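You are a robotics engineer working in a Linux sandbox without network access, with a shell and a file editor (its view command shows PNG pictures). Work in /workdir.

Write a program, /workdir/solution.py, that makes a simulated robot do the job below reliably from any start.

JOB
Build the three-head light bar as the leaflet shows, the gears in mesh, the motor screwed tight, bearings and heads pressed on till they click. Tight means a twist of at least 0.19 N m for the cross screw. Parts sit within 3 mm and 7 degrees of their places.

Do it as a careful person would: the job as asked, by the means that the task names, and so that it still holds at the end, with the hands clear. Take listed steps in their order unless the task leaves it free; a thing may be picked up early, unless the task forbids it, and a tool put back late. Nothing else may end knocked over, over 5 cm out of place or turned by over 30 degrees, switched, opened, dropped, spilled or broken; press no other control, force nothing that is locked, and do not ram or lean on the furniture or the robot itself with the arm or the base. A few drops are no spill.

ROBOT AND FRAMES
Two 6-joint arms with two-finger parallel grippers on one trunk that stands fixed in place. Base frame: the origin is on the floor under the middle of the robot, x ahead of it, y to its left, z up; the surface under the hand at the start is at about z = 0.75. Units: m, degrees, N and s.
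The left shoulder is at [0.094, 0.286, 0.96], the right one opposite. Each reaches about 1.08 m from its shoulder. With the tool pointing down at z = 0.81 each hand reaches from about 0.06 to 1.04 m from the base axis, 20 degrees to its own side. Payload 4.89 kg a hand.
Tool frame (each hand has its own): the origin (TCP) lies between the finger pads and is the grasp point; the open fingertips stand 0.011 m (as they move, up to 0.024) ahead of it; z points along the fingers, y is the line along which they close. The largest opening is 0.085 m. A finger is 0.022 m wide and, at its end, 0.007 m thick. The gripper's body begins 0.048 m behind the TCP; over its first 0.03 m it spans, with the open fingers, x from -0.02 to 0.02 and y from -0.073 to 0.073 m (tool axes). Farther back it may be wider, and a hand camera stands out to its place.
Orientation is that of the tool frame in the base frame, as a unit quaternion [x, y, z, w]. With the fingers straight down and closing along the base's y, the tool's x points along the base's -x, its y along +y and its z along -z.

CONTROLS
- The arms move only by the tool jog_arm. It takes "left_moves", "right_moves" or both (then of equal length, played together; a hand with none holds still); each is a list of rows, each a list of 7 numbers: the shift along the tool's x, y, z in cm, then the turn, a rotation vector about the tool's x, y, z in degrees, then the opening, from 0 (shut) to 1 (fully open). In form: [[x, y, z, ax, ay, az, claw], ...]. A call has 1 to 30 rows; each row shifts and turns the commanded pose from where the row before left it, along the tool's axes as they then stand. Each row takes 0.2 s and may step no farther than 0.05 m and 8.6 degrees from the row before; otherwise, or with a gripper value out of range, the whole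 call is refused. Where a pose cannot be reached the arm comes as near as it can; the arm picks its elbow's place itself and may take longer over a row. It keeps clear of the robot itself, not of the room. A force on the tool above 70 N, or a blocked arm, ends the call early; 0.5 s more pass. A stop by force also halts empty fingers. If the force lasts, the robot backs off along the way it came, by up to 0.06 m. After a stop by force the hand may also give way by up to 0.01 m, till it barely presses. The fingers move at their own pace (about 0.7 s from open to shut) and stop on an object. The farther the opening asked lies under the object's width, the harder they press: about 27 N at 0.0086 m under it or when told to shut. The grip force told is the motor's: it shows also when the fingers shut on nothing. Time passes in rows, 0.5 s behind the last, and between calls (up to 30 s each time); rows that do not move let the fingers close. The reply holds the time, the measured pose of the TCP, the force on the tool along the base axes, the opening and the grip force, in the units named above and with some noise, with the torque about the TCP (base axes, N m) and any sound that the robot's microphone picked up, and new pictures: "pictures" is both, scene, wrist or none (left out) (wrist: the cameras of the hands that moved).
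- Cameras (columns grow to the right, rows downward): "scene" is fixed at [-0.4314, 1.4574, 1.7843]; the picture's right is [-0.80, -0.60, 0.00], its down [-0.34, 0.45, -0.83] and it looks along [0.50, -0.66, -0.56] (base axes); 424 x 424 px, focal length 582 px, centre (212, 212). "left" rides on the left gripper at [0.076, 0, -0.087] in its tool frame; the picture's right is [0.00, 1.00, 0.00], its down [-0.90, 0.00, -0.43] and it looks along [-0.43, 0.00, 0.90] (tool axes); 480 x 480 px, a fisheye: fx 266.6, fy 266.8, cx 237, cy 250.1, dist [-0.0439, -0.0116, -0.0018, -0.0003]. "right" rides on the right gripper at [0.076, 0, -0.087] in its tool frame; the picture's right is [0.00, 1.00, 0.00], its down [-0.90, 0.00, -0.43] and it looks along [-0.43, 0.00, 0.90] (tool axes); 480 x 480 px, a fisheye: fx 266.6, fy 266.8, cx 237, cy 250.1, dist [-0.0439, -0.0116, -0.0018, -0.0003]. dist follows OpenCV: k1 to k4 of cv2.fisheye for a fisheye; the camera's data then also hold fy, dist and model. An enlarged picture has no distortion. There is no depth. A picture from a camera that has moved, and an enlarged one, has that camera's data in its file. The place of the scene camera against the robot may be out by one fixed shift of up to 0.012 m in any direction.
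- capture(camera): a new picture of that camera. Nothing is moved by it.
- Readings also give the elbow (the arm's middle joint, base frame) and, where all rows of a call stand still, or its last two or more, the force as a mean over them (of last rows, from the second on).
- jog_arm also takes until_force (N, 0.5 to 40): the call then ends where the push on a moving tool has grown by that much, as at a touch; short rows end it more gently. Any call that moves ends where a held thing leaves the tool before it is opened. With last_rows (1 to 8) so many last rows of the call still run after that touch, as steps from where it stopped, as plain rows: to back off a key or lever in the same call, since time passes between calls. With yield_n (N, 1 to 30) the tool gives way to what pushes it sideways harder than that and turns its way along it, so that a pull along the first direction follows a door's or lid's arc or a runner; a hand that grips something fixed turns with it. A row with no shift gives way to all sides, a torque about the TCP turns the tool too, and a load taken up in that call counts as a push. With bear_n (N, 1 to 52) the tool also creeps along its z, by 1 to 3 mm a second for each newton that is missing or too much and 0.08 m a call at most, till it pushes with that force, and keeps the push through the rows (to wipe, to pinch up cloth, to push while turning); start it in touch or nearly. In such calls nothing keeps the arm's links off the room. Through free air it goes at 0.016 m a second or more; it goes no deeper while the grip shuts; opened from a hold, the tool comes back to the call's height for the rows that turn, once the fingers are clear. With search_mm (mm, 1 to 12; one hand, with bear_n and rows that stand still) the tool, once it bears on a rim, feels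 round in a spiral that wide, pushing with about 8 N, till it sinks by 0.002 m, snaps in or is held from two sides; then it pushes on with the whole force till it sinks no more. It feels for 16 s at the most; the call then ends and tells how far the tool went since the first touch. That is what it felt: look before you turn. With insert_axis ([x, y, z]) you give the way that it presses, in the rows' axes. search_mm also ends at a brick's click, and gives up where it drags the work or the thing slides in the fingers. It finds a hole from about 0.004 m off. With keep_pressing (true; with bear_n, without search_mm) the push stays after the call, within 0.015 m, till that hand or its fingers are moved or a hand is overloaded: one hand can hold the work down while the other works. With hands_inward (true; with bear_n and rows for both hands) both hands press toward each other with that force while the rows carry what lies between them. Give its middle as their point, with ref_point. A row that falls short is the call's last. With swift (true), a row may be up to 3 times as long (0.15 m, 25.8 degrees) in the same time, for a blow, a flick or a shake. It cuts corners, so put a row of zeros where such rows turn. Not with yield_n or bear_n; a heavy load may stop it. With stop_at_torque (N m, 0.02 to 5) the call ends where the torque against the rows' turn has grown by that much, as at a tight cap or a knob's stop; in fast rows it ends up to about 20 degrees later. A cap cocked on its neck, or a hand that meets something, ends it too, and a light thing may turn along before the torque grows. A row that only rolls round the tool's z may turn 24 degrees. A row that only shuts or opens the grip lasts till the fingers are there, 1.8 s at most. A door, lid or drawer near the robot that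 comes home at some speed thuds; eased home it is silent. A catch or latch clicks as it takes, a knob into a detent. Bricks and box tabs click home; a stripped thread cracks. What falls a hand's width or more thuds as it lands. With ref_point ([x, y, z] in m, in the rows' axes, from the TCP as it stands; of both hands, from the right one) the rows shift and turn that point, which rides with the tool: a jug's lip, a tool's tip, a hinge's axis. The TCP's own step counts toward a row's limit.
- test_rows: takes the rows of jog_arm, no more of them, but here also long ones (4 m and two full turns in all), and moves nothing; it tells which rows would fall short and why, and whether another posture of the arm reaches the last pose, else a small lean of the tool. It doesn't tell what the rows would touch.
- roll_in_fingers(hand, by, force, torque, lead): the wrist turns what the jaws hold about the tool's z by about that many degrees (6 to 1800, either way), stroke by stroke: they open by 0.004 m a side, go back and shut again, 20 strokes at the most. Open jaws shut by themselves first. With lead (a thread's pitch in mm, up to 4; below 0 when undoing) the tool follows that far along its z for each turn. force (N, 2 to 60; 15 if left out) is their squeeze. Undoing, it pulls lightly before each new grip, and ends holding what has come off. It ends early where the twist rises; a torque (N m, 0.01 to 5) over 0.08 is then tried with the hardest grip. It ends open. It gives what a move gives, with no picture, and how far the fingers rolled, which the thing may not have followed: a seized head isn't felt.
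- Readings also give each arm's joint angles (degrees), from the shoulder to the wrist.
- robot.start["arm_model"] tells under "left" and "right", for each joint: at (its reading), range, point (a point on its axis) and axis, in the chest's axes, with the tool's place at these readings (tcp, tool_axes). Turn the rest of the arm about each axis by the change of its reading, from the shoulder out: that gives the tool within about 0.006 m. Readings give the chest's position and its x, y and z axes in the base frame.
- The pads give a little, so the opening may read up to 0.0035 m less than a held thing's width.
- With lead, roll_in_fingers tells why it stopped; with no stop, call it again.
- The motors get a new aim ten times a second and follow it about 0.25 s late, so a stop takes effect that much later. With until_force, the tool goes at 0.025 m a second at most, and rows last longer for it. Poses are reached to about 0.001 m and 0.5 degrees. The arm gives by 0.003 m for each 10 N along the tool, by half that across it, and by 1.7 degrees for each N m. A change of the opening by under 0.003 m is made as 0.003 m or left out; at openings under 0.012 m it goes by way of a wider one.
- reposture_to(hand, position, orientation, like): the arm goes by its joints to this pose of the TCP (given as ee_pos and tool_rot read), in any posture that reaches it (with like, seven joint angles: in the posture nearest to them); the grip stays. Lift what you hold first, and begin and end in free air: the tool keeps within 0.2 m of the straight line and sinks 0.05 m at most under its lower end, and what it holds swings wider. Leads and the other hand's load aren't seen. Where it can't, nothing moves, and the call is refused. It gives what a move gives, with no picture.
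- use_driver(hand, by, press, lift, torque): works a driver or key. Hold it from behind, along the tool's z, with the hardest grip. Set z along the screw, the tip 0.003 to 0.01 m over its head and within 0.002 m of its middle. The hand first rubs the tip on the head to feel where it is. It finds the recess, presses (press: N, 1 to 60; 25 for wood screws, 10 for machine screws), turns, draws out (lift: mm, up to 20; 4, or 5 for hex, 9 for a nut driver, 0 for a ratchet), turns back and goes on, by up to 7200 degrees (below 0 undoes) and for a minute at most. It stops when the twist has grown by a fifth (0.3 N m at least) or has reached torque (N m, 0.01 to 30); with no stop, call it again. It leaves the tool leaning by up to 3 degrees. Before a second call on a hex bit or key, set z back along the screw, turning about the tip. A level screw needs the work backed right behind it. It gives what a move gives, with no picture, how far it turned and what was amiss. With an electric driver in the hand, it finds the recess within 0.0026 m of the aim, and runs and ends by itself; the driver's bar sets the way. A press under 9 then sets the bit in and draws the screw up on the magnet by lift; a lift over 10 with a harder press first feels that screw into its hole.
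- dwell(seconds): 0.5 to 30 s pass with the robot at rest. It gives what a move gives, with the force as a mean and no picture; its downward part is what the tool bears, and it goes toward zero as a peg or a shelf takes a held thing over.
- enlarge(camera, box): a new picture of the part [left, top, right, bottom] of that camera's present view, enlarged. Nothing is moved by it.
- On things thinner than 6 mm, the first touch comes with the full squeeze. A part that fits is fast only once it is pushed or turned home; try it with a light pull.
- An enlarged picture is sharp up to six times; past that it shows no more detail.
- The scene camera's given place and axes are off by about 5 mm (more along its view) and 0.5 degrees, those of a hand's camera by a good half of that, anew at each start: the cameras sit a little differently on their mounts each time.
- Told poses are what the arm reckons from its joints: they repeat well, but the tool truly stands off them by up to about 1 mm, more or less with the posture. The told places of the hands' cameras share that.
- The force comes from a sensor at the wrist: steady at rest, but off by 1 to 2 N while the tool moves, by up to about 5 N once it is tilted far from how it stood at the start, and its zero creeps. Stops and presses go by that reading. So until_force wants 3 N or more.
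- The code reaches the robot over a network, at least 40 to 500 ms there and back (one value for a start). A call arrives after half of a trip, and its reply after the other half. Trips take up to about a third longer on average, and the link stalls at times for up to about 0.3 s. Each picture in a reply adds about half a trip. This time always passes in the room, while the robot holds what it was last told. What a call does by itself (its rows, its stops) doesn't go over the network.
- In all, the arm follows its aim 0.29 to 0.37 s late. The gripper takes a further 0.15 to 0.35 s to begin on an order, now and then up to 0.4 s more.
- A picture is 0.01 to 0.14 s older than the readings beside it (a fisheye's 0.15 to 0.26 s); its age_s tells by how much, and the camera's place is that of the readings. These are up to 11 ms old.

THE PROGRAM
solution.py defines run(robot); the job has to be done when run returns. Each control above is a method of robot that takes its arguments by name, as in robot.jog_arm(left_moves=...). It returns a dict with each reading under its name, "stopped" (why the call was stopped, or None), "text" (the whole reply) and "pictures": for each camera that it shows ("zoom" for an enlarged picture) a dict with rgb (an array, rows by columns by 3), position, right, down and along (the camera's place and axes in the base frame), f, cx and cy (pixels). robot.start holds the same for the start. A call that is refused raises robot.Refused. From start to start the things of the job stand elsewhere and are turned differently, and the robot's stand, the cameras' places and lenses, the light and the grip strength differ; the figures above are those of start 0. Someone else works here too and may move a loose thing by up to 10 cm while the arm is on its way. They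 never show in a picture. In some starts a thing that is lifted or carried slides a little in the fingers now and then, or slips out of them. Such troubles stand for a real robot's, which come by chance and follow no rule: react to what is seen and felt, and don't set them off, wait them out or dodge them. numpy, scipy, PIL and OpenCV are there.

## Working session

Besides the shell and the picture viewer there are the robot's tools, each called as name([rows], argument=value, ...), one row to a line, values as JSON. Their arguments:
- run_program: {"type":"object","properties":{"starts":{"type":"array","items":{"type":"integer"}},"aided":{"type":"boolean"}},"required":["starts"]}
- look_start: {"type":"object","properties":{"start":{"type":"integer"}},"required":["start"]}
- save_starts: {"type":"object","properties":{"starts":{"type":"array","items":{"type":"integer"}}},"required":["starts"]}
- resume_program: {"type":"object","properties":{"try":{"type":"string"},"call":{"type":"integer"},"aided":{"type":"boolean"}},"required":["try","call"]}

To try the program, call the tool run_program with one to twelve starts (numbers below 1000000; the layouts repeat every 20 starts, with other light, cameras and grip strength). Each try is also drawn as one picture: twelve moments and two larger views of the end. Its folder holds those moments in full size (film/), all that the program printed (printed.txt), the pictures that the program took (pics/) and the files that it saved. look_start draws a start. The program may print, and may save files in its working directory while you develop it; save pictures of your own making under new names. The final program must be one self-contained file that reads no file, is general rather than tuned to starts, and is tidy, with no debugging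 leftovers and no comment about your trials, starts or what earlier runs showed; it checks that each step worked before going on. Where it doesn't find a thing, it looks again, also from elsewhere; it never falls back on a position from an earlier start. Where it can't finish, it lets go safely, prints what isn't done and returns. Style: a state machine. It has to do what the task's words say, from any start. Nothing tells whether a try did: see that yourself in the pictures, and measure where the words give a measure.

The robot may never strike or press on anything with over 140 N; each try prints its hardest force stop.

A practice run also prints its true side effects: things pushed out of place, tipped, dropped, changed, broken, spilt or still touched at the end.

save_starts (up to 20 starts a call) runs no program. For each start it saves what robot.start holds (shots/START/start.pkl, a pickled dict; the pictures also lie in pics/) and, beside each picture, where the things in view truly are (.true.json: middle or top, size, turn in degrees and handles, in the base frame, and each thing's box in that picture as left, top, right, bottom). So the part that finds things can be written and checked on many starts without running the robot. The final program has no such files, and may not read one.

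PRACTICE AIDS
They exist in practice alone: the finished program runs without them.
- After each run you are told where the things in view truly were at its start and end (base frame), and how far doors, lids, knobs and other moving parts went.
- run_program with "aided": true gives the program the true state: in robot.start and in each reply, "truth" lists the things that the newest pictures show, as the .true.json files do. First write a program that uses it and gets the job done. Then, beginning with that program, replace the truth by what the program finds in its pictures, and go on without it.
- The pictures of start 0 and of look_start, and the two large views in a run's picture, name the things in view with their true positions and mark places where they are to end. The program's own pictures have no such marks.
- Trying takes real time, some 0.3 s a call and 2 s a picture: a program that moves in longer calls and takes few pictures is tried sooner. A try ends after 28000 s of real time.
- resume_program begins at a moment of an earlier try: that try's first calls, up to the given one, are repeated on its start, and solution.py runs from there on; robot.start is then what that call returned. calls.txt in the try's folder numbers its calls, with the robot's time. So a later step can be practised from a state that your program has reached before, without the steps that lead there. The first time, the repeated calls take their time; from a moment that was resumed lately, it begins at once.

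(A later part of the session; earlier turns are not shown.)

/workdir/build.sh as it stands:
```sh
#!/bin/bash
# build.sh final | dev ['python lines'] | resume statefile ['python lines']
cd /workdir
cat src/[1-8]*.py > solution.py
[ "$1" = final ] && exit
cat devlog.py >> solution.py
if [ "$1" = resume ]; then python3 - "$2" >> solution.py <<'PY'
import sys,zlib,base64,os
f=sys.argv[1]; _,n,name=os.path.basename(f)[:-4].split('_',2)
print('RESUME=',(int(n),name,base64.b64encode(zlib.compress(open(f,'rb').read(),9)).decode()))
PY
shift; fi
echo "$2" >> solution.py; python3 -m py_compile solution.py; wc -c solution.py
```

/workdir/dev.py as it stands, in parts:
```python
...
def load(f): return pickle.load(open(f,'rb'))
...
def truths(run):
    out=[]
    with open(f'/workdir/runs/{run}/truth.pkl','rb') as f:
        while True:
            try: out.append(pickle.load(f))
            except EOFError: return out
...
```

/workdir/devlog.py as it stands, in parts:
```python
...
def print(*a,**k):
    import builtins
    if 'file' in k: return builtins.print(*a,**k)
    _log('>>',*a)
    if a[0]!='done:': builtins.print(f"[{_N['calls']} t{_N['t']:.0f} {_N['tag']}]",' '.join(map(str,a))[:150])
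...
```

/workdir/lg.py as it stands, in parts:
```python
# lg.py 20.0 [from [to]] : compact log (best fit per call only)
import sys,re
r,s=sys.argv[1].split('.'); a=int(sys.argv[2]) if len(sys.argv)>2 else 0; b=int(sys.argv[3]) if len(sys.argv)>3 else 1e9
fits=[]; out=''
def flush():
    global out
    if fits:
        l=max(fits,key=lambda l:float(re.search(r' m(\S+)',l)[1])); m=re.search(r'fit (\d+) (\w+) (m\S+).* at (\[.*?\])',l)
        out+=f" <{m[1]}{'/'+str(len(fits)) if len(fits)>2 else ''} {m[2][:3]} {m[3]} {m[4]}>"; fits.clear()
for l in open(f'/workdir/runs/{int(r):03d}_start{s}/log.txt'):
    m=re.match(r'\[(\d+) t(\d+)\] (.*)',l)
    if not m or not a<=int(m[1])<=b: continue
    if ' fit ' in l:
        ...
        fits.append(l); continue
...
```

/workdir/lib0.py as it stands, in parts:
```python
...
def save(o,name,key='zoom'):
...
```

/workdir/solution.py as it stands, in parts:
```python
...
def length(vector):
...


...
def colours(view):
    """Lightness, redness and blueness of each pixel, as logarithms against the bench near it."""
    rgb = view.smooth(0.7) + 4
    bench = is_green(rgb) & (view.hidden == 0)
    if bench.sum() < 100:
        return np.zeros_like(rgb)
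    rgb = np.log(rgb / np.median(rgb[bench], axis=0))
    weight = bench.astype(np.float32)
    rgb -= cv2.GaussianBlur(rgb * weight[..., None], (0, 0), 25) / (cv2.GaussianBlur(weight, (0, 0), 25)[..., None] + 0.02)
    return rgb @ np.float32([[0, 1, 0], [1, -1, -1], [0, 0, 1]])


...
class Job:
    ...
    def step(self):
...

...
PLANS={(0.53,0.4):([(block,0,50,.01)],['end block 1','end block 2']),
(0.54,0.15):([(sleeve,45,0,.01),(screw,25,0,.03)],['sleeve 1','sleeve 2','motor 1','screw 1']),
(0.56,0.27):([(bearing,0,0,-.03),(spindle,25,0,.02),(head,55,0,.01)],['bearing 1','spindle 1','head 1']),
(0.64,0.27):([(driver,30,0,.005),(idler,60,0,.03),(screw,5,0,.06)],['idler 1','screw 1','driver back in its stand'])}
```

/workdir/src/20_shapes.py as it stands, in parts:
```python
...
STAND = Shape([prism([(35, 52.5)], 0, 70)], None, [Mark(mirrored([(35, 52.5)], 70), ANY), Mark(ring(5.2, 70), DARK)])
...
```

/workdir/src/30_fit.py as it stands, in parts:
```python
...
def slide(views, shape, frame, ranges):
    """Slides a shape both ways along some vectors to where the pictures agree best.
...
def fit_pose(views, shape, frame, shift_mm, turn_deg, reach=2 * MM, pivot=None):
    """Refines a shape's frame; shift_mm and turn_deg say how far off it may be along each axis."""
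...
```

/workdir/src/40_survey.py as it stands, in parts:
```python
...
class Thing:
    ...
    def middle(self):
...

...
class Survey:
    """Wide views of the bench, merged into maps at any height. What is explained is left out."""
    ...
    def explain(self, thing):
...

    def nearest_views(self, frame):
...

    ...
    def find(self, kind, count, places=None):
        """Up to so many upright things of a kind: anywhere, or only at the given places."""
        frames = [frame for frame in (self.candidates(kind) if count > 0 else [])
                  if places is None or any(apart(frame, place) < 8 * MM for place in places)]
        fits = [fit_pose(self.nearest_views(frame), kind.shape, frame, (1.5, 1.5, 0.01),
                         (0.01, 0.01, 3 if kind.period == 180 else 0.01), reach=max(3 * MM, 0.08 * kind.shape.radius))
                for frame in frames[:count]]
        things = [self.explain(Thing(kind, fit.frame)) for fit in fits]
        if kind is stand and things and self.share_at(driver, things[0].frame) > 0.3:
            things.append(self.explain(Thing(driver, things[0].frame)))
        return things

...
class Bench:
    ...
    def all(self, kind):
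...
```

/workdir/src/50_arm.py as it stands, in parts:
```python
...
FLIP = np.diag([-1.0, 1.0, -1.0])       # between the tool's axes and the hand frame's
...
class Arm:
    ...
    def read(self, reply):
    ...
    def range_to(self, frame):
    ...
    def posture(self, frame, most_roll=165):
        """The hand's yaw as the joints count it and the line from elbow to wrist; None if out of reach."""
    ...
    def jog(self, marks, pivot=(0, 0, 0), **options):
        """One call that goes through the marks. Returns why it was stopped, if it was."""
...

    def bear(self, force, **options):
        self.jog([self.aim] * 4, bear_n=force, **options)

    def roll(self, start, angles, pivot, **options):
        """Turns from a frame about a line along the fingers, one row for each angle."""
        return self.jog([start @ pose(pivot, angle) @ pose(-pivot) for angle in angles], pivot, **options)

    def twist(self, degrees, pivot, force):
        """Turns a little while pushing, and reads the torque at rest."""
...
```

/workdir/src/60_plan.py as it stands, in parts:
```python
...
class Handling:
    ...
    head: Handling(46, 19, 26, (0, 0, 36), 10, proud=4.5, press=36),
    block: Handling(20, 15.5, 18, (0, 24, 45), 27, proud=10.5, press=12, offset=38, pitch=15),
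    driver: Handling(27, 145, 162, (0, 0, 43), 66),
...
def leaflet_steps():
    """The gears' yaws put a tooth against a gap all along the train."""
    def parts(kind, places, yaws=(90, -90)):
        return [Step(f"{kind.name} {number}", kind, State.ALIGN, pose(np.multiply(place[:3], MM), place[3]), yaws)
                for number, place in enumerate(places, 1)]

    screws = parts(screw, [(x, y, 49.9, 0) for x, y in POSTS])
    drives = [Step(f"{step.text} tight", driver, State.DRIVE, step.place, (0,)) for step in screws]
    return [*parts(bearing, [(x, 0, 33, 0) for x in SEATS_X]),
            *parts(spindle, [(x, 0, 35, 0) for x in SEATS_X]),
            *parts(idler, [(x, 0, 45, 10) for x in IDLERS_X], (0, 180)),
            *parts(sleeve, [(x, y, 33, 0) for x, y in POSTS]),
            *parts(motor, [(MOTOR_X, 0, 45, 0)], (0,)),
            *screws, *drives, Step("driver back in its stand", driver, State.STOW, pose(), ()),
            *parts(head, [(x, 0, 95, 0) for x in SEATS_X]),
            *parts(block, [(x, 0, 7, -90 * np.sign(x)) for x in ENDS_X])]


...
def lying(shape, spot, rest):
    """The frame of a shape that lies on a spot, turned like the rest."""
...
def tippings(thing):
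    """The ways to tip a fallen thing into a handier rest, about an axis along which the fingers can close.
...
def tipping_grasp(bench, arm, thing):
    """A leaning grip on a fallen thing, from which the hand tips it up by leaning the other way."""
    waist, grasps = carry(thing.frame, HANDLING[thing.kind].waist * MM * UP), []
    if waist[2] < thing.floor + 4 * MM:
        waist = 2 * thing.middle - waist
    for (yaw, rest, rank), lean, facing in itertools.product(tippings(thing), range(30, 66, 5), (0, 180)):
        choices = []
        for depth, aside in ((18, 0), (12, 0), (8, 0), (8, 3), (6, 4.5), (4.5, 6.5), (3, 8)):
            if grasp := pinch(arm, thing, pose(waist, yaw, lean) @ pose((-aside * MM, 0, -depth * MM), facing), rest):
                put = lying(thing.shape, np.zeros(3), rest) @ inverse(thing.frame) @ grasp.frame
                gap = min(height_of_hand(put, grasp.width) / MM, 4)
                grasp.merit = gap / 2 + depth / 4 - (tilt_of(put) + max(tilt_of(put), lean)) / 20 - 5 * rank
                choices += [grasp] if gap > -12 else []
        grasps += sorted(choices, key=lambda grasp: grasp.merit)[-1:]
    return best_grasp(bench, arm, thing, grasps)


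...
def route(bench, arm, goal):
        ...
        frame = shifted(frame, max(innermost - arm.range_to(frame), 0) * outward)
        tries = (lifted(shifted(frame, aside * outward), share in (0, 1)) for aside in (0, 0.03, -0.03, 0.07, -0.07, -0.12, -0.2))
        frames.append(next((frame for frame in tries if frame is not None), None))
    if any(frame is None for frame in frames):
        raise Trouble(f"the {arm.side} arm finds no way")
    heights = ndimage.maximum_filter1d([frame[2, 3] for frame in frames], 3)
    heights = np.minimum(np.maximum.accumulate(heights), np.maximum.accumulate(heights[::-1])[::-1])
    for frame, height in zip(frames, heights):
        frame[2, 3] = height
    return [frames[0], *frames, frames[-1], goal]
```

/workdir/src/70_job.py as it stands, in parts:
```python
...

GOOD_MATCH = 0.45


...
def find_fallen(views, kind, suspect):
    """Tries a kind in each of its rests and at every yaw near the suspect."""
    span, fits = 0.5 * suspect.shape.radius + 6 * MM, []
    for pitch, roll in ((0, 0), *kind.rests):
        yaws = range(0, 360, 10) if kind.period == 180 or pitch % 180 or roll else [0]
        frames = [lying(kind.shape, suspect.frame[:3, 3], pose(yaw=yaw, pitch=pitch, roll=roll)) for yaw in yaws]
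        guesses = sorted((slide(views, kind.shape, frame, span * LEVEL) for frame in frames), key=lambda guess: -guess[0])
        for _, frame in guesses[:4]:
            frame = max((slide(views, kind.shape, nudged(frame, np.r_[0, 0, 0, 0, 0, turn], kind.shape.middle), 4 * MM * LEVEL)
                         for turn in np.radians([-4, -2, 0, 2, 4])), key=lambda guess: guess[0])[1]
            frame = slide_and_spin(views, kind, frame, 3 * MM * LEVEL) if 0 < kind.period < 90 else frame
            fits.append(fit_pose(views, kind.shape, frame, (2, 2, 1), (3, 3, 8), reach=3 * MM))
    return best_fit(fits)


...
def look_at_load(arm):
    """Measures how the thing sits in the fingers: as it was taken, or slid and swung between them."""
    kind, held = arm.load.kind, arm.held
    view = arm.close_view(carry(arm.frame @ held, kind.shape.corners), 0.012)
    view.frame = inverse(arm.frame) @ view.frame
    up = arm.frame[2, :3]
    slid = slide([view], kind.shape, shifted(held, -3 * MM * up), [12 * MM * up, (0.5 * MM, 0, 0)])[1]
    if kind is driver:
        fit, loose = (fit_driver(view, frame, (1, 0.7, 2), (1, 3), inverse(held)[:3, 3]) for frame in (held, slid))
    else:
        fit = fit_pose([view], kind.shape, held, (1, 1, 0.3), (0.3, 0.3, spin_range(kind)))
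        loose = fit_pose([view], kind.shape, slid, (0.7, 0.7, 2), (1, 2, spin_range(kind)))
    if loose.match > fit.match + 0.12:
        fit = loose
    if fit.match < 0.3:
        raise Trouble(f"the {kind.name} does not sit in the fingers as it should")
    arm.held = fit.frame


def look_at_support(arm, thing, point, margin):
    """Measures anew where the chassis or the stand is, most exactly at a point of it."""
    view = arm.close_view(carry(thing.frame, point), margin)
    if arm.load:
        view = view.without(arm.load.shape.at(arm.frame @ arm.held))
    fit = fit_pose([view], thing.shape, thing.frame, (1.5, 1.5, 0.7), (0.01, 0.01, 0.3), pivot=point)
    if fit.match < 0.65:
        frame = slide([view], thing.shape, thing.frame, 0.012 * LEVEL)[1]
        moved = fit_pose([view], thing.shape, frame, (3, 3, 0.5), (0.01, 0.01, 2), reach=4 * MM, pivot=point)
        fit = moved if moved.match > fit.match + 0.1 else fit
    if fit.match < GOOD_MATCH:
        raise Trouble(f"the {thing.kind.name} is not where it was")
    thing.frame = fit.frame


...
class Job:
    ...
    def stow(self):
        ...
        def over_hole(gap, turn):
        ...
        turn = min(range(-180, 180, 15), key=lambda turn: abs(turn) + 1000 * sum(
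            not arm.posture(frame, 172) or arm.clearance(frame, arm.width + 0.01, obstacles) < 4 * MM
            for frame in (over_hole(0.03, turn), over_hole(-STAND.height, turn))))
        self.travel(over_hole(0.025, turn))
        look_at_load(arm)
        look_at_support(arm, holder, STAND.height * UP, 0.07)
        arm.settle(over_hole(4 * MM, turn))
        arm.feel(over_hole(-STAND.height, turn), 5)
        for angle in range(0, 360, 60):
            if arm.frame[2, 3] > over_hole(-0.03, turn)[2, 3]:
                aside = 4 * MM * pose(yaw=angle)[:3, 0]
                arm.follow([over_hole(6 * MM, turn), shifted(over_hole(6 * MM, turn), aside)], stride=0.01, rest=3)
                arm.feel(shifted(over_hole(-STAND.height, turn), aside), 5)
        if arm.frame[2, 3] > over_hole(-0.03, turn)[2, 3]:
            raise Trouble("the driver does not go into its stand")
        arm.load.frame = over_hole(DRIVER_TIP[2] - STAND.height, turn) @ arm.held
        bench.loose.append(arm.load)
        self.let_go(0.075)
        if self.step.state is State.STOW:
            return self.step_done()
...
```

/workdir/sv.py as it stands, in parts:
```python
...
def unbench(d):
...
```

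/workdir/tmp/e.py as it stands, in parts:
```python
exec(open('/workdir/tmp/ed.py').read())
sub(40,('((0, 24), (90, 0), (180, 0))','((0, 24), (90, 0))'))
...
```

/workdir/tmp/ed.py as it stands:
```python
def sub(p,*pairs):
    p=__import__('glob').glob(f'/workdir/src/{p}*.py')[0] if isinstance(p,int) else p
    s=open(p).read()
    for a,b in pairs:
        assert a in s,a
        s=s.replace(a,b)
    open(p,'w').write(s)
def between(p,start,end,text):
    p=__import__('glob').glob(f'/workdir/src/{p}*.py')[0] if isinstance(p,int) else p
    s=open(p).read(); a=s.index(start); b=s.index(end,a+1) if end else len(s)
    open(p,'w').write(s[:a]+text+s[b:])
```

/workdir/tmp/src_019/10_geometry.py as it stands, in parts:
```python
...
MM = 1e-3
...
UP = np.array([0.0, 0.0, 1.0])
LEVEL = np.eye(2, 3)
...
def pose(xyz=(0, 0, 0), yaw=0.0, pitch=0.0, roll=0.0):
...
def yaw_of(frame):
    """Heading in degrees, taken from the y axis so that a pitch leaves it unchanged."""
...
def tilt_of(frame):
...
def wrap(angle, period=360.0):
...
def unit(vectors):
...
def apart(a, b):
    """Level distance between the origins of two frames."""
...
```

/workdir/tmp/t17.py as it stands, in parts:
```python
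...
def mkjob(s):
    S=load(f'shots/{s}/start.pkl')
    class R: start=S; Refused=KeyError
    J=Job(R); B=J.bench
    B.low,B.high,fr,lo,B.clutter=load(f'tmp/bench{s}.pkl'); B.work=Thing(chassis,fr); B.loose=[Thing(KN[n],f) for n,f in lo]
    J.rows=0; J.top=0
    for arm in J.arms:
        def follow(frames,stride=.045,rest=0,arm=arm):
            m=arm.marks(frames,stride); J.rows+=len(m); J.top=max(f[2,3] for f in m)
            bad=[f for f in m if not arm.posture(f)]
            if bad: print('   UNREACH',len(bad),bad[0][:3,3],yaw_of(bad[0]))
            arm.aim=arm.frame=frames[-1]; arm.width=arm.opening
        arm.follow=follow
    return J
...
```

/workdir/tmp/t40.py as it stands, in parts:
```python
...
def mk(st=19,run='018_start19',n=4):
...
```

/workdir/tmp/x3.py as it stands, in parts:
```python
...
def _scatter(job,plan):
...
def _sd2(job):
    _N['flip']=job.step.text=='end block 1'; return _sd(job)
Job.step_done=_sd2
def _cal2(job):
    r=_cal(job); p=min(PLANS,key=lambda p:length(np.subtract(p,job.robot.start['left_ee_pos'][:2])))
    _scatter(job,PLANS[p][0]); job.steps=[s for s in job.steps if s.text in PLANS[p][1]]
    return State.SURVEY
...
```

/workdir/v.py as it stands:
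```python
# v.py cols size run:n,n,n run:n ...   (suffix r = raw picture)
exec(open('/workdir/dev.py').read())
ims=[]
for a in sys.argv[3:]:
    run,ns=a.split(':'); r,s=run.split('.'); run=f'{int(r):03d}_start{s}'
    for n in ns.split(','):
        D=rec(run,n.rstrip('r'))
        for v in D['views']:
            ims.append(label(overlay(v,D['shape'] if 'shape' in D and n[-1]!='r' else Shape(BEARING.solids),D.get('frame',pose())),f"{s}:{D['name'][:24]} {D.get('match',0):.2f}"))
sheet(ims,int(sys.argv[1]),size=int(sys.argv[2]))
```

View /workdir/tmp/a.png

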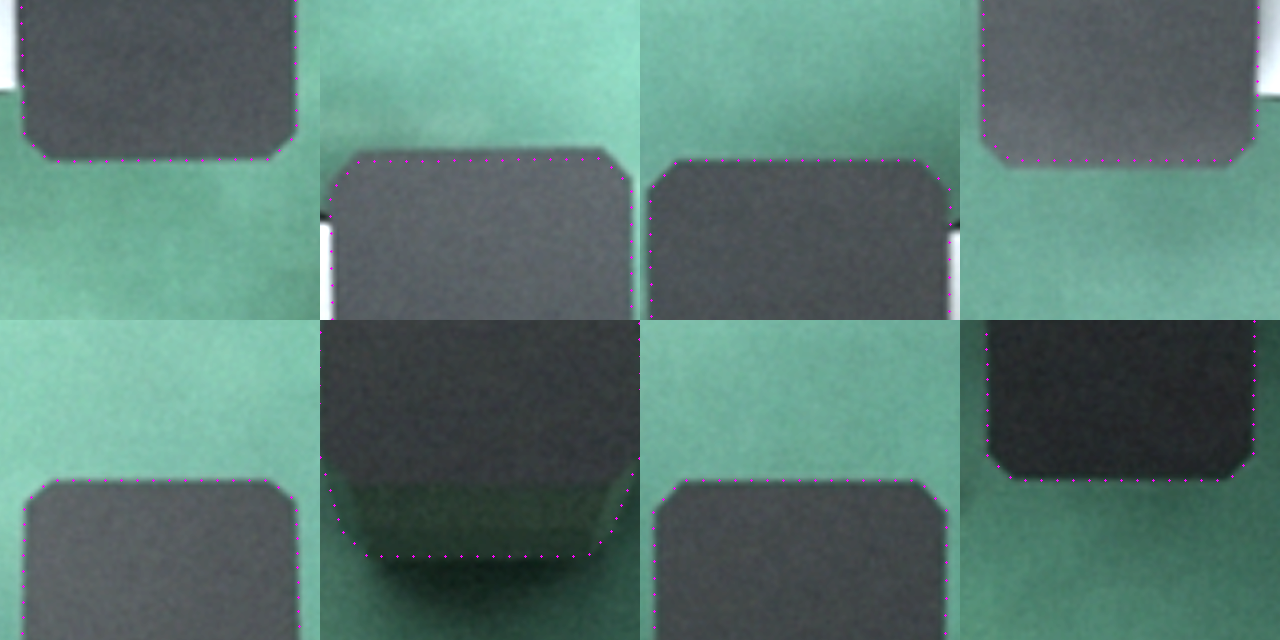

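```bash
cd /workdir && python3 lg.py 20.19 | cut -c1-330 | sed -n '/tipping/,$p' | tail -32; grep -m3 -i "short\|joint" runs/020_start19/log.txt | cut -c1-400; cat ev.py | head -30
```

```text
216 STOW driver back in its stand <044/6 DRI m0.83 [97.5 -4.6 -136.9]> <047 STA m0.98 [708.5 -217.4 750. ]> | {u: 5} [704. -206. 986.4] F [-1.1,-1.5,-3.0] w 0.0312 TOUCH | {u: 5} [708.4 -206.7 976.3] F [-0.7,-1.1,-2.6] w 0.0312 TOUCH | {u: 5} [706.1 -202.3 986.6] F [-1.0,-1.4,-3.0] w 0.0312 TOUCH | {u: 5} [701.8 -202.8 986.1] F 
235 >> stow: the driver does not go into its stand
235 RECOVER driver back in its stand
236 SURVEY driver back in its stand | bench 048 20 + 2 clutter [3735,4044] [(58,([726.,-174.]))]
270 CHOOSE driver back in its stand
270 STOW driver back in its stand | {} [835.3 -450.1 1193.5] F [0.7,-0.7,-0.6] w 0.0308 right hand out of reach,approached as far as the arm can: row 1 (row 1: joint 3 at its end (1 is at the shoulder); short by 0.009 m and 0.0 degrees)
271 >> stow: the right arm stopped: it fell short
271 RECOVER driver back in its stand
271 CHOOSE driver back in its stand
271 STOW driver back in its stand <049/6 DRI m0.68 [94.4 -10.9 -139.2]> <055 STA m-0.00 [704. -234.1 750. ]>
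274 >> stow: the driver stand is not where it was
274 RECOVER driver back in its stand
275 CHOOSE driver back in its stand
275 STOW driver back in its stand <060/6 DRI m0.76 [91.6 -13.6 -140.5]> <063 STA m0.02 [703.9 -234.1 750. ]>
278 >> stow: the driver stand is not where it was
278 RECOVER driver back in its stand
279 SURVEY driver back in its stand | {} [832.2 -448.9 1198.9] F [0.5,-0.4,-1.1] w 0.0292 right hand out of reach,approached as far as the arm can: row 8 (row 8: joint 3 at its end (1 is at the shoulder); short by 0.004 m and 0.0 degrees)
312 >> survey: the right arm stopped: it fell short
312 RECOVER driver back in its stand
312 CHOOSE driver back in its stand
312 STOW driver back in its stand <066/6 DRI m0.65 [96.3 -5.6 -138.8]> <071 STA m-0.00 [703.9 -234.1 750. ]>
315 >> stow: the driver stand is not where it was
315 RECOVER driver back in its stand
316 CHOOSE driver back in its stand
316 STOW driver back in its stand <073/6 DRI m0.84 [96.9 -1.2 -137.9]> <079 STA m0.00 [704. -234.1 750. ]>
319 >> stow: the driver stand is not where it was
319 RECOVER driver back in its stand
320 SURVEY driver back in its stand | bench 081 20 + 2 clutter [3774,4048] [(59,([726.,-174.]))]
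355 CHOOSE driver back in its stand
355 DEV LIMIT
355 >> dev limit
355 >> Not done: driver back in its stand
[271 t675]     {} [ 835.3 -450.1 1193.5] F [0.7, -0.7, -0.6] w 0.0308 right hand out of reach, approached as far as the arm can: row 1 (row 1: joint 3 at its end (1 is at the shoulder); short by 0.009 m and 0.0 degrees)
[271 t675] >> stow: the right arm stopped: it fell short
[312 t766]     {} [ 832.2 -448.9 1198.9] F [0.5, -0.4, -1.1] w 0.0292 right hand out of reach, approached as far as the arm can: row 8 (row 8: joint 3 at its end (1 is at the shoulder); short by 0.004 m and 0.0 degrees)
# ev.py run... : things that moved on the bench without being held, tilts
exec(open('/workdir/dev.py').read())
import re
for a in sys.argv[1:]:
    r,s=a.split('.'); run=f'{int(r):03d}_start{s}'
    states=[(int(m[1]),m[2]) for l in open(f'runs/{run}/log.txt') if (m:=re.match(r'\[(\d+) t\d+\] ([A-Z_]+ .*?) cpu',l))]
    T=truths(run); print('==',run,{len(L) for *_,L in T}); prev=None
    for c,t,n,L in T:
        if prev and len(L)==len(prev):
            for x,y in zip(prev,L):
                d=length(np.subtract(x['centre'],y['centre']))
                if x['name']==y['name'] and ((d>.0025 and y['foot_top_z'][0]<.7565) or abs(x['tilt']-y['tilt'])>5):
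                    print(c,round(t),[s for k,s in states if k<c][-1],'|',x['name'],x['centre'],'->',y['centre'],'yaw',x['yaw'],y['yaw'],'tilt',x['tilt'],y['tilt'])
        prev=L
```

```bash
cd /workdir && python3 v.py 3 420 20.19:47,55,44,49,60,79; cp tmp/a.png tmp/b.png; python3 sv.py 20.19:48; python3 - <<'E'
from PIL import Image
a=Image.open('/workdir/tmp/a.png'); b=Image.open('/workdir/tmp/b.png'); a=a.resize((1260,int(a.height*1260/a.width)))
o=Image.new('RGB',(1260,a.height+b.height)); o.paste(b,(0,0)); o.paste(a,(0,b.height)); o.save('/workdir/tmp/a.png')
E
grep -n "t5[0-9][0-9]\|t6[0-9][0-9]" runs/020_start19/log.txt | cut -c1-200 | tail -32
```

```text
118:[236 t584] SURVEY driver back in its stand cpu64
119:[270 t661]     bench 048 20 + 2 clutter [3735, 4044] [(58, array([ 726., -174.]))]
120:[270 t661] CHOOSE driver back in its stand cpu77
121:[270 t661] STOW driver back in its stand cpu77
122:[271 t675]     {} [ 835.3 -450.1 1193.5] F [0.7, -0.7, -0.6] w 0.0308 right hand out of reach, approached as far as the arm can: row 1 (row 1: joint 3 at its end (1 is at the shoulder); short by 0
123:[271 t675] >> stow: the right arm stopped: it fell short
124:[271 t675] RECOVER driver back in its stand cpu77
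125:[271 t675] CHOOSE driver back in its stand cpu77
126:[271 t675] STOW driver back in its stand cpu77
127:[273 t681]     fit 049 DRIVER m0.68 d [ 0.14 -1.16 -0.53] r [ 0.66  0.64 -3.94] at [  94.4  -10.9 -139.2] inhand [  94.4  -10.9 -139.2]
128:[273 t681]     fit 050 DRIVER m0.40 d [0.11 0.35 1.01] r [-0.22 -0.62  1.19] at [  97.8   -2.9 -135.5] inhand [  97.8   -2.9 -135.5]
129:[273 t681]     fit 051 DRIVER m0.27 d [ 0.44 -0.43  2.8 ] r [-0.39 -5.15 -2.66] at [ 108.   -10.8 -125.5] inhand [ 108.   -10.8 -125.5]
130:[273 t681]     fit 052 DRIVER m0.58 d [-0.24 -0.89  0.4 ] r [ 0.83 -0.39 -2.97] at [  97.5   -8.7 -137.7] inhand [  97.5   -8.7 -137.7]
131:[273 t681]     fit 053 DRIVER m0.46 d [0.43 0.41 1.15] r [-0.58 -2.4   1.68] at [ 103.2   -2.8 -133.3] inhand [ 103.2   -2.8 -133.3]
132:[273 t681]     fit 054 DRIVER m0.23 d [-0.04  0.02  0.03] r [-0.05 -0.71 -2.43] at [  98.3   -9.  -137.4] inhand [  98.3   -9.  -137.4]
133:[274 t681]     fit 055 STAND m-0.00 d [-0.    0.01  0.  ] r [ 0. -0. -0.] at [ 704.  -234.1  750. ] inhand [ 152.7   -6.1 -209. ]
134:[274 t681]     fit 056 STAND m-0.00 d [-0.04  0.03 -0.03] r [-0.01  0.    0.01] at [ 696.3 -237.4  750. ] inhand [ 152.3    2.2 -209.6]
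135:[274 t681] >> stow: the driver stand is not where it was
136:[274 t681] RECOVER driver back in its stand cpu78
137:[275 t684] CHOOSE driver back in its stand cpu78
138:[275 t684] STOW driver back in its stand cpu78
139:[277 t687]     fit 057 DRIVER m0.73 d [-0.51 -0.78  0.13] r [ 0.56  0.92 -1.99] at [  91.2  -13.5 -140.7] inhand [  91.2  -13.5 -140.7]
140:[277 t687]     fit 058 DRIVER m0.35 d [ 0.25 -0.05  1.51] r [-0.18 -2.3   2.09] at [ 100.3   -7.8 -133.8] inhand [ 100.3   -7.8 -133.8]
141:[277 t687]     fit 059 DRIVER m0.25 d [ 0.34 -0.3   2.31] r [-0.26 -5.11 -1.4 ] at [ 106.2  -14.2 -127.9] inhand [ 106.2  -14.2 -127.9]
142:[277 t687]     fit 060 DRIVER m0.76 d [-0.63 -0.78  0.32] r [ 0.53  0.79 -2.  ] at [  91.6  -13.6 -140.5] inhand [  91.6  -13.6 -140.5]
143:[277 t687]     fit 061 DRIVER m0.38 d [ 0.2  -0.01  1.65] r [-0.19 -2.48  2.15] at [ 100.8   -7.7 -133.5] inhand [ 100.8   -7.7 -133.5]
144:[277 t687]     fit 062 DRIVER m0.26 d [ 0.31 -0.33  2.22] r [-0.27 -5.09 -1.51] at [ 106.3  -14.5 -128.2] inhand [ 106.3  -14.5 -128.2]
145:[278 t687]     fit 063 STAND m0.02 d [0.02 0.06 0.02] r [ 0. -0. -0.] at [ 703.9 -234.1  750. ] inhand [ 149.7  -16.8 -209.7]
146:[278 t687]     fit 064 STAND m0.02 d [0.   0.01 0.  ] r [-0.  0.  0.] at [ 692.  -240.7  750. ] inhand [ 148.9   -3.4 -211.4]
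147:[278 t687] >> stow: the driver stand is not where it was
148:[278 t687] RECOVER driver back in its stand cpu78
149:[279 t690] SURVEY driver back in its stand cpu78
```

View /workdir/tmp/a.png

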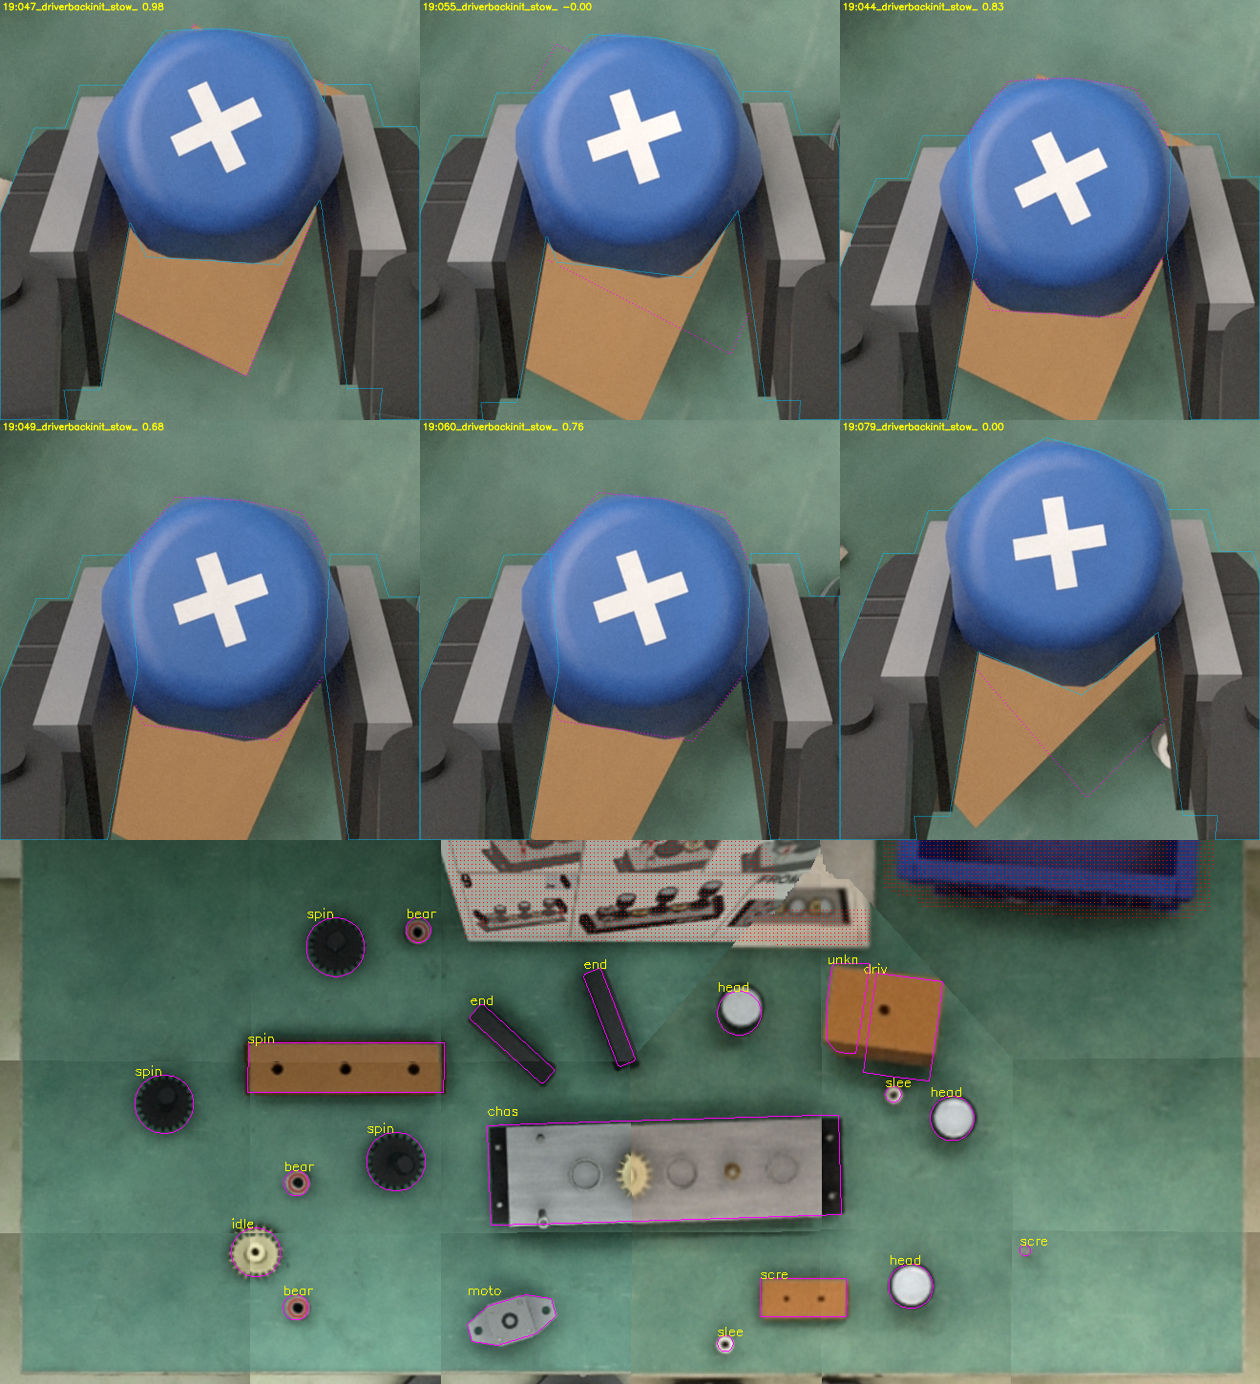

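```bash
cd /workdir && cat > tmp/t48.py <<'E'
__name__='x'; import sys; sys.argv=sys.argv[:1]; exec(open('tmp/t40.py').read())
job=mk(); a=job.arms[1]; m=job.robot.start['arm_model']['right']; print(m['range'],a.span)
for c,t,n,L in truths('020_start19'):
    if c in(270,271,272,311,312,313) and 'right_ee_pos' in n[1]:
        F=pose(n[1]['right_ee_pos']); F[:3,:3]=Rotation.from_quat(n[1]['right_tool_rot']).as_matrix()@FLIP
        p=a.posture(F,180); print(c,F[:3,3],yaw_of(F),tilt_of(F),p and (p[0],p[1]-a.base))
E
python3 tmp/t48.py; grep -n "^27[01]\|^312" runs/020_start19/calls.txt | cut -c1-300; cat tmp/t40.py | head -50
```

```text
[[-170.0, 170.0], [-95.0, 112.0], [0.0, 0.0], [2.0, 164.0], [-66.0, 273.0], [-170.0, 170.0], [-175.0, 175.0]] 0.8169457186314009
271 [ 0.835 -0.45   1.194] 0.22918372920437724 0.2291823541081118 None
272 [ 0.7   -0.222  1.009] 108.6044367539936 39.05756177619179 (np.float64(108.60443675399358), array([[0.176, 0.06 , 0.364],
       [0.544, 0.185, 0.239],
       [0.501, 0.312, 0.239],
       [0.595, 0.344, 0.237]]))
312 [ 0.832 -0.449  1.199] 0.3437733019918863 0.11459100516685258 None
313 [ 0.699 -0.223  1.009] 113.68832117635517 37.55364768382511 (np.float64(113.68832117635516), array([[0.171, 0.057, 0.367],
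       [0.539, 0.179, 0.241],
       [0.497, 0.306, 0.241],
       [0.592, 0.338, 0.241]]))
270:270 661.2 s capture
271:271 675.4 s jog_arm
312:312 766.3 s jog_arm
__name__='x'
exec(open('/workdir/sv.py').read())
class Fake:
    class Refused(Exception): pass
    def __init__(s,start):
        s.start=start; s.state=dict(start); s.n=0
    def jog_arm(s,**k):
        s.n+=1
        for side in('left','right'):
            if side+'_moves' not in k: continue
            rows=np.array(k[side+'_moves']); assert 1<=len(rows)<=30,len(rows)
            T=pose(s.state[side+'_ee_pos']); T[:3,:3]=Rotation.from_quat(s.state[side+'_tool_rot']).as_matrix(); P=pose(k.get('ref_point',(0,0,0)))
            for r in rows:
                pure=not np.any(r[[0,1,2,3,4]])
                assert length(r[:3])<=5 and length(r[3:6])<=(24 if pure else 8.6) and 0<=r[6]<=1,r
                S=pose(r[:3]/100); S[:3,:3]=Rotation.from_rotvec(r[3:6],degrees=True).as_matrix(); T=T@P@S@inverse(P)
            s.state[side+'_ee_pos']=T[:3,3]; s.state[side+'_tool_rot']=Rotation.from_matrix(T[:3,:3]).as_quat(); s.state[side+'_grip_width']=max(rows[-1][6]*.085,s.w)
        return {**s.state,'stopped':None}
    w=0
def mk(st=19,run='018_start19',n=4):
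    job=Job(Fake(load(f'shots/{st}/start.pkl'))); job.bench=unbench(rec(run,n)['bench']); job.calibrated=job.searched=True; return job
if len(sys.argv)>1:
  job=mk(); B=job.bench
  ob=B.obstacles(); spots=level_grid(B.low+0.1,(B.low[0]+.42,B.high[1]-0.1),0.02).reshape(-1,3)
  free=cKDTree(ob[:,:2]).query(spots[:,:2])[0]; spots=spots[free>.08]; rng=np.random.default_rng(0)
  for kind in [k for k in HANDLING if len(sys.argv)<3 or any(a in k.name for a in sys.argv[2:])]:
    for p,r in kind.rests:
        out=[]; t0=time.time()
        for k in range(int(sys.argv[1])):
            job=mk(); B=job.bench; job.steps=[s for s in job.steps if s.kind is kind]
            B.loose=[t for t in B.loose if t.kind is not kind]
            th=Thing(kind,lying(kind.shape,spots[rng.integers(len(spots))],pose(yaw=rng.uniform(0,360),pitch=p,roll=r))); B.loose.append(th); o=''
            try:
              for i in range(5):
                job.choose(); g=job.grasp; o+=job.find_grasp.__name__[0]+f'{tilt_of(g.frame):.0f}'
                if g.rest is None: break
                job.use(g.arm); job.travel(look_pose(g.frame,th)); g.arm.follow([g.frame,shifted(g.frame,.03*UP)]); B.loose.remove(th); g.arm.load=th; g.arm.held=inverse(g.frame)@th.frame; job.robot.w=g.width; g.arm.set_opening(0)
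                if kind is driver and tilt_of(g.rest)<35: break
                job.set_down(); o+=f'>{tilt_of(g.arm.frame):.0f} '
            except Trouble as e: o+='!'+str(e)[:22]
            out.append(o)
        print(kind.name,p,r,f'{(time.time()-t0)/6:.1f}s',' | '.join(out))
```

```bash
cd /workdir && cp -r src tmp/src_020 && cat > tmp/e1.py <<'E'
exec(open('/workdir/tmp/ed.py').read())
sub(70,('''    span, fits = 0.5 * suspect.shape.radius + 6 * MM, []
''','''    spot, span, fits = np.r_[suspect.middle[:2], suspect.floor], 0.5 * suspect.shape.radius + 6 * MM, []
'''),('lying(kind.shape, suspect.frame[:3, 3], pose(','lying(kind.shape, spot, pose('),
('''        if fit.match < GOOD_MATCH:
            if self.setbacks == 0:''','''        if fit.match < (FAIR_MATCH if self.searched else GOOD_MATCH):
            if self.setbacks == 0:'''),
('''GOOD_MATCH = 0.45
''','''GOOD_MATCH, FAIR_MATCH = 0.45, 0.3
'''),('    if fit.match < 0.3:\n','    if fit.match < FAIR_MATCH:\n'),
('''        for angle in range(0, 360, 60):
            if arm.frame[2, 3] > over_hole(-0.03, turn)[2, 3]:
                aside = 4 * MM * pose(yaw=angle)[:3, 0]
''','''        for poke in range(1, 15):
            if arm.frame[2, 3] > over_hole(-0.03, turn)[2, 3]:
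                aside = 2.8 * MM * np.sqrt(poke) * pose(yaw=137.5 * poke)[:3, 0]
'''))
sub(60,('block: Handling(20, 15.5, 18, (0, 24, 45), 27, proud=10.5,','block: Handling(20, 15.5, 18, (0, 24, 44), 26, proud=9.5,'),
('[(x, 0, 7, -90 * np.sign(x))','[(x, 0, 8, -90 * np.sign(x))'),
('''    for (yaw, rest, rank), lean, facing in itertools.product(tippings(thing), range(30, 66, 5), (0, 180)):
''','''    facings = (0,) if thing.kind is driver else (0, 180)        # the camera has to see the driver from the side
    for (yaw, rest, rank), lean, facing in itertools.product(tippings(thing), range(30, 66, 5), facings):
'''),
('''        frame[2, 3] = height
''','''        frame[2, 3] = height
        while arm.range_to(frame) > 0.6 and not arm.posture(frame, 180):
            frame[:2, 3] += 0.01 * unit(arm.base[:2] - frame[:2, 3])
'''))
sub(50,('''    def bear(self, force, **options):
        self.jog([self.aim] * 4, bear_n=force, **options)
''','''    def bear(self, force, **options):
        """Pushes along the fingers till what is under them gives way no more."""
        for _ in range(4):
            clicks = self.clicks
            self.jog([self.aim] * 4, bear_n=force, **options)
            if options or self.clicks > clicks or self.force[2] > 0.6 * force:
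                break
'''))
sub(40,('''        fits = [fit_pose(self.nearest_views(frame), kind.shape, frame, (1.5, 1.5, 0.01),
''','''        if kind is stand:       # its sides show and blur its outline
            frames = [max((slide(self.nearest_views(frame), STAND, frame @ pose(yaw=yaw), 0.025 * LEVEL)
                           for yaw in range(0, 180, 5)), key=lambda found: found[0])[1] for frame in frames[:count]]
        fits = [fit_pose(self.nearest_views(frame), kind.shape, frame, (1.5, 1.5, 0.01),
'''))
E
python3 tmp/e1.py; cat sv.py; cat tmp/t46.py
```

```text
# sv.py run:n ... : draws surveys (re-recognised if 'r' follows the number)
exec(open('/workdir/tmp/t15.py').read().split("if __name__=='__main__':\n  ims")[0])
KN={k.name:k for k in (*SOUGHT,driver,chassis,unknown)}
def unbench(d):
    B=Bench.__new__(Bench); B.low,B.high=d['low'],d['high']; B.work=None
    if d['work'] is not None:
        B.work=Thing(chassis,d['work'])
        if not isinstance(d['solids'],str): B.work.shape=Shape([np.float64(s) for s in d['solids']],marks=CHASSIS.marks)
    B.built=[KN[k] for k in d['built']]; B.loose=[Thing(KN[k],f,*map(Shape,s)) for k,f,*s in d['loose']]; B.clutter=d['clutter']; return B
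if __name__=='__main__':
  ims=[]
  for a in sys.argv[1:]:
    run,n=a.split(':'); r,s=run.split('.'); D=rec(f'{int(r):03d}_start{s}',n.rstrip('r'))
    B=unbench(D['before' if n[-1]=='r' else 'bench'])
    if n[-1]=='r': B.recognise(D['views']); print(len(B.loose),[len(c) for c in B.clutter])
    ims.append(draw_bench(B,D['views']))
  Image.fromarray(np.vstack(ims)).save('tmp/a.png')
__name__='x'
exec(open('/workdir/sv.py').read())
_b=best_fit
def best_fit(fits):
    b=_b(fits); print([(round(f.match,2),round(apart(f.frame,T)*1000)) for f in fits],end=' '); return b
for f in sorted(glob.glob('runs/019_start19/[0-9]*_survey.pkl'))[:7]+sorted(glob.glob('runs/018_*/[0-9]*_survey.pkl')):
    run=f.split('/')[1]; D=rec(run,f.split('/')[2][:3]); B=unbench(D['before']); S=Survey(D['views'],D['bench']['low'],D['bench']['high']); T=rec(run,4)['bench']['work']
    F=S.find_chassis(B.work.shape,[B.work.frame]) if B.work else S.find_chassis(CHASSIS,[])
    print(f[5:22],len(B.built),None if F is None else round(differ(F,T)*1000),flush=True)
```

```bash
cd /workdir && cat > tmp/t49.py <<'E'
__name__='x'
exec(open('/workdir/sv.py').read())
for f in sorted(glob.glob('runs/020_start19/[0-9]*_survey.pkl'))+sorted(glob.glob('runs/01[68]_*/00[14]*_survey.pkl')):
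    run=f.split('/')[1]; D=rec(run,f.split('/')[2][:3]); S=Survey(D['views'],D['bench']['low'],D['bench']['high']); T=unbench(rec(run,4)['bench']).all(stand)[0].frame
    for t in unbench(D['bench']).all(long_rack): S.explain(t)
    t0=time.time(); F=S.find(stand,1)
    print(f[5:22],len(F),round(apart(F[0].frame,T)*1000,1),round(wrap(yaw_of(F[0].frame)-yaw_of(T),180),1),round(time.time()-t0,1),end=' | ',flush=True)
E
python3 tmp/t49.py; python3 tmp/t40.py 6 driver block
```

```text
020_start19/001_b 2 3.6 0.6 2.4 | 020_start19/004_b 2 0.2 -0.0 2.5 | 020_start19/010_i 1 9.2 -5.5 2.5 | 020_start19/048_d 1 9.7 -5.5 1.7 | 020_start19/081_d 1 9.7 -5.4 1.7 | 016_start10/001_b 2 3.0 -3.4 2.6 | 016_start10/004_b 2 2.6 -3.6 2.8 | 016_start11/001_b 2 3.8 0.4 2.7 | 016_start11/004_b 2 1.0 0.2 2.3 | 016_start12/001_b 2 1.7 0.1 2.2 | 016_start12/004_b 2 0.9 0.0 2.3 | 016_start13/001_b 2 3.5 -0.4 2.3 | 016_start13/004_b 2 1.1 0.0 2.3 | 018_start14/001_b 2 1.9 0.3 2.4 | 018_start14/004_b 2 0.1 -0.0 2.4 | 018_start15/001_b 2 7.7 -0.1 2.3 | 018_start15/004_b 2 6.3 0.1 2.7 | 018_start16/001_b 2 3.6 0.3 2.3 | 018_start16/004_b 2 0.0 0.3 2.4 | 018_start17/001_b 2 1.7 0.1 2.6 | 018_start17/004_b 2 0.1 0.0 2.4 | 018_start18/001_b 2 6.1 -1.0 2.8 | 018_start18/004_b 2 7.6 -0.8 2.6 | 018_start19/001_b 2 4.1 0.1 2.2 | 018_start19/004_b 2 0.3 0.0 2.4 | 018_start20/001_b 2 3.9 -0.1 2.6 | 018_start20/004_b 2 0.2 0.0 2.6 | 018_start21/001_b 2 3.0 -0.2 2.5 | 018_start21/004_b 2 4.1 0.2 2.8 | end block 90 0 0.4s t45>45 f15 | t30>60 f15 | t45>45 f15 | t45>45 f15 | t45>45 f15 | t45>45 f15
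end block 0 90 0.8s t45>45 t45>45 f15 | t45>45 t45>45 f15 | t45>45 t45>45 f15 | t45>45 t45>45 f15 | t45>45 t45>45 f15 | t45>45 t45>45 f15
end block 180 0 0.8s t45>45 t45>45 f15 | t45>45 t45>45 f15 | t45>45 t45>45 f15 | t45>45 t45>45 f15 | t45>45 t45>45 f15 | t45>45 t45>45 f15
driver 0 88 0.3s t45 | t30 | s0>0 t45 | t45 | t45 | t30
```

```bash
cd /workdir && cat > tmp/t50.py <<'E'
__name__='x'
exec(open('/workdir/sv.py').read())
for f in sorted(glob.glob('runs/01[68]_*/004*_survey.pkl')):
    run=f.split('/')[1]; D=rec(run,4); S=Survey(D['views'],D['bench']['low'],D['bench']['high']); T=unbench(D['bench']).all(stand)[0].frame
    R=[load(g) for g in sorted(glob.glob(f'runs/{run}/*stow_fit.pkl'))]; R=[r for r in R if isinstance(r['shape'],str) and r['shape']=='STAND' and r['match']>.6]
    R=R or sorted([load(g) for g in sorted(glob.glob(f'runs/{run}/*tight_fetch_fit.pkl'))],key=lambda r:-r['match'])
    if not R: continue
    for t in unbench(D['bench']).all(long_rack): S.explain(t)
    F=S.find(stand,1); G=R[0]['frame']@pose(.04*UP)
    print(run,R[0]['shape'],'old',round(apart(T,G)*1000,1),'new',round(apart(F[0].frame,G)*1000,1),flush=True)
E
python3 tmp/t50.py
```

```text
018_start14 STAND old 0.6 new 0.6
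018_start15 STAND old 3.6 new 2.8
018_start17 STAND old 1.1 new 1.0
018_start19 STAND old 0.2 new 0.0
018_start20 DRIVER old 0.3 new 0.2
018_start21 STAND old 4.6 new 0.8
```

```bash
cd /workdir && python3 - <<'E'
import pickle
for s in (0,2,5,19,3,4,6,7,8,9,10,11): print(s,pickle.load(open(f'shots/{s}/start.pkl','rb'))['left_ee_pos'][:2],end=' ')
s=open('tmp/x3.py').read()
if 'return r' not in s: s=s.replace("    _scatter(job,PLANS[p][0])","    if length(np.subtract(p,job.robot.start['left_ee_pos'][:2]))>.002: return r\n    _N['flipper']=not PLANS[p][0]; _scatter(job,PLANS[p][0])").replace("_N['flip']=job.step.text=='end block 1'","_N['flip']=_N.get('flipper') and job.step.text=='end block 1'")
open('tmp/x3.py','w').write(s)
E
tail -3 solution.py | cut -c1-700
```

```text
0 [0.5309, 0.4009] 2 [0.5398, 0.1512] 5 [0.5572, 0.2724] 19 [0.6401, 0.2661] 3 [0.5958, 0.3261] 4 [0.5527, 0.5631] 6 [0.548, 0.1184] 7 [0.4498, 0.5235] 8 [0.4369, 0.43] 9 [0.6271, 0.3639] 10 [0.6259, 0.4916] 11 [0.6121, 0.1529] (0.54,0.15):([(sleeve,45,0,.01),(screw,25,0,.03)],['sleeve 1','sleeve 2','motor 1','screw 1']),
(0.56,0.27):([(bearing,0,0,-.03),(spindle,25,0,.02),(head,55,0,.01)],['bearing 1','spindle 1','head 1']),
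(0.64,0.27):([(driver,30,0,.005),(idler,60,0,.03),(screw,5,0,.06)],['idler 1','screw 1','driver back in its stand'])}
```

```bash
cd /workdir && ./build.sh dev "$(cat tmp/x3.py)
PLANS={(0.5309,0.4009):([],['end block 1','end block 2']),
(0.5398,0.1512):([(block,0,80,.004)],['end block 1']),
(0.5572,0.2724):([(spindle,25,0,.02),(motor,30,0,.01)],['bearing 1','spindle 1','sleeve 1','sleeve 2','motor 1']),
(0.6401,0.2661):([(driver,30,0,.005)],['driver back in its stand'])}"
```

```text
101500 solution.py
```

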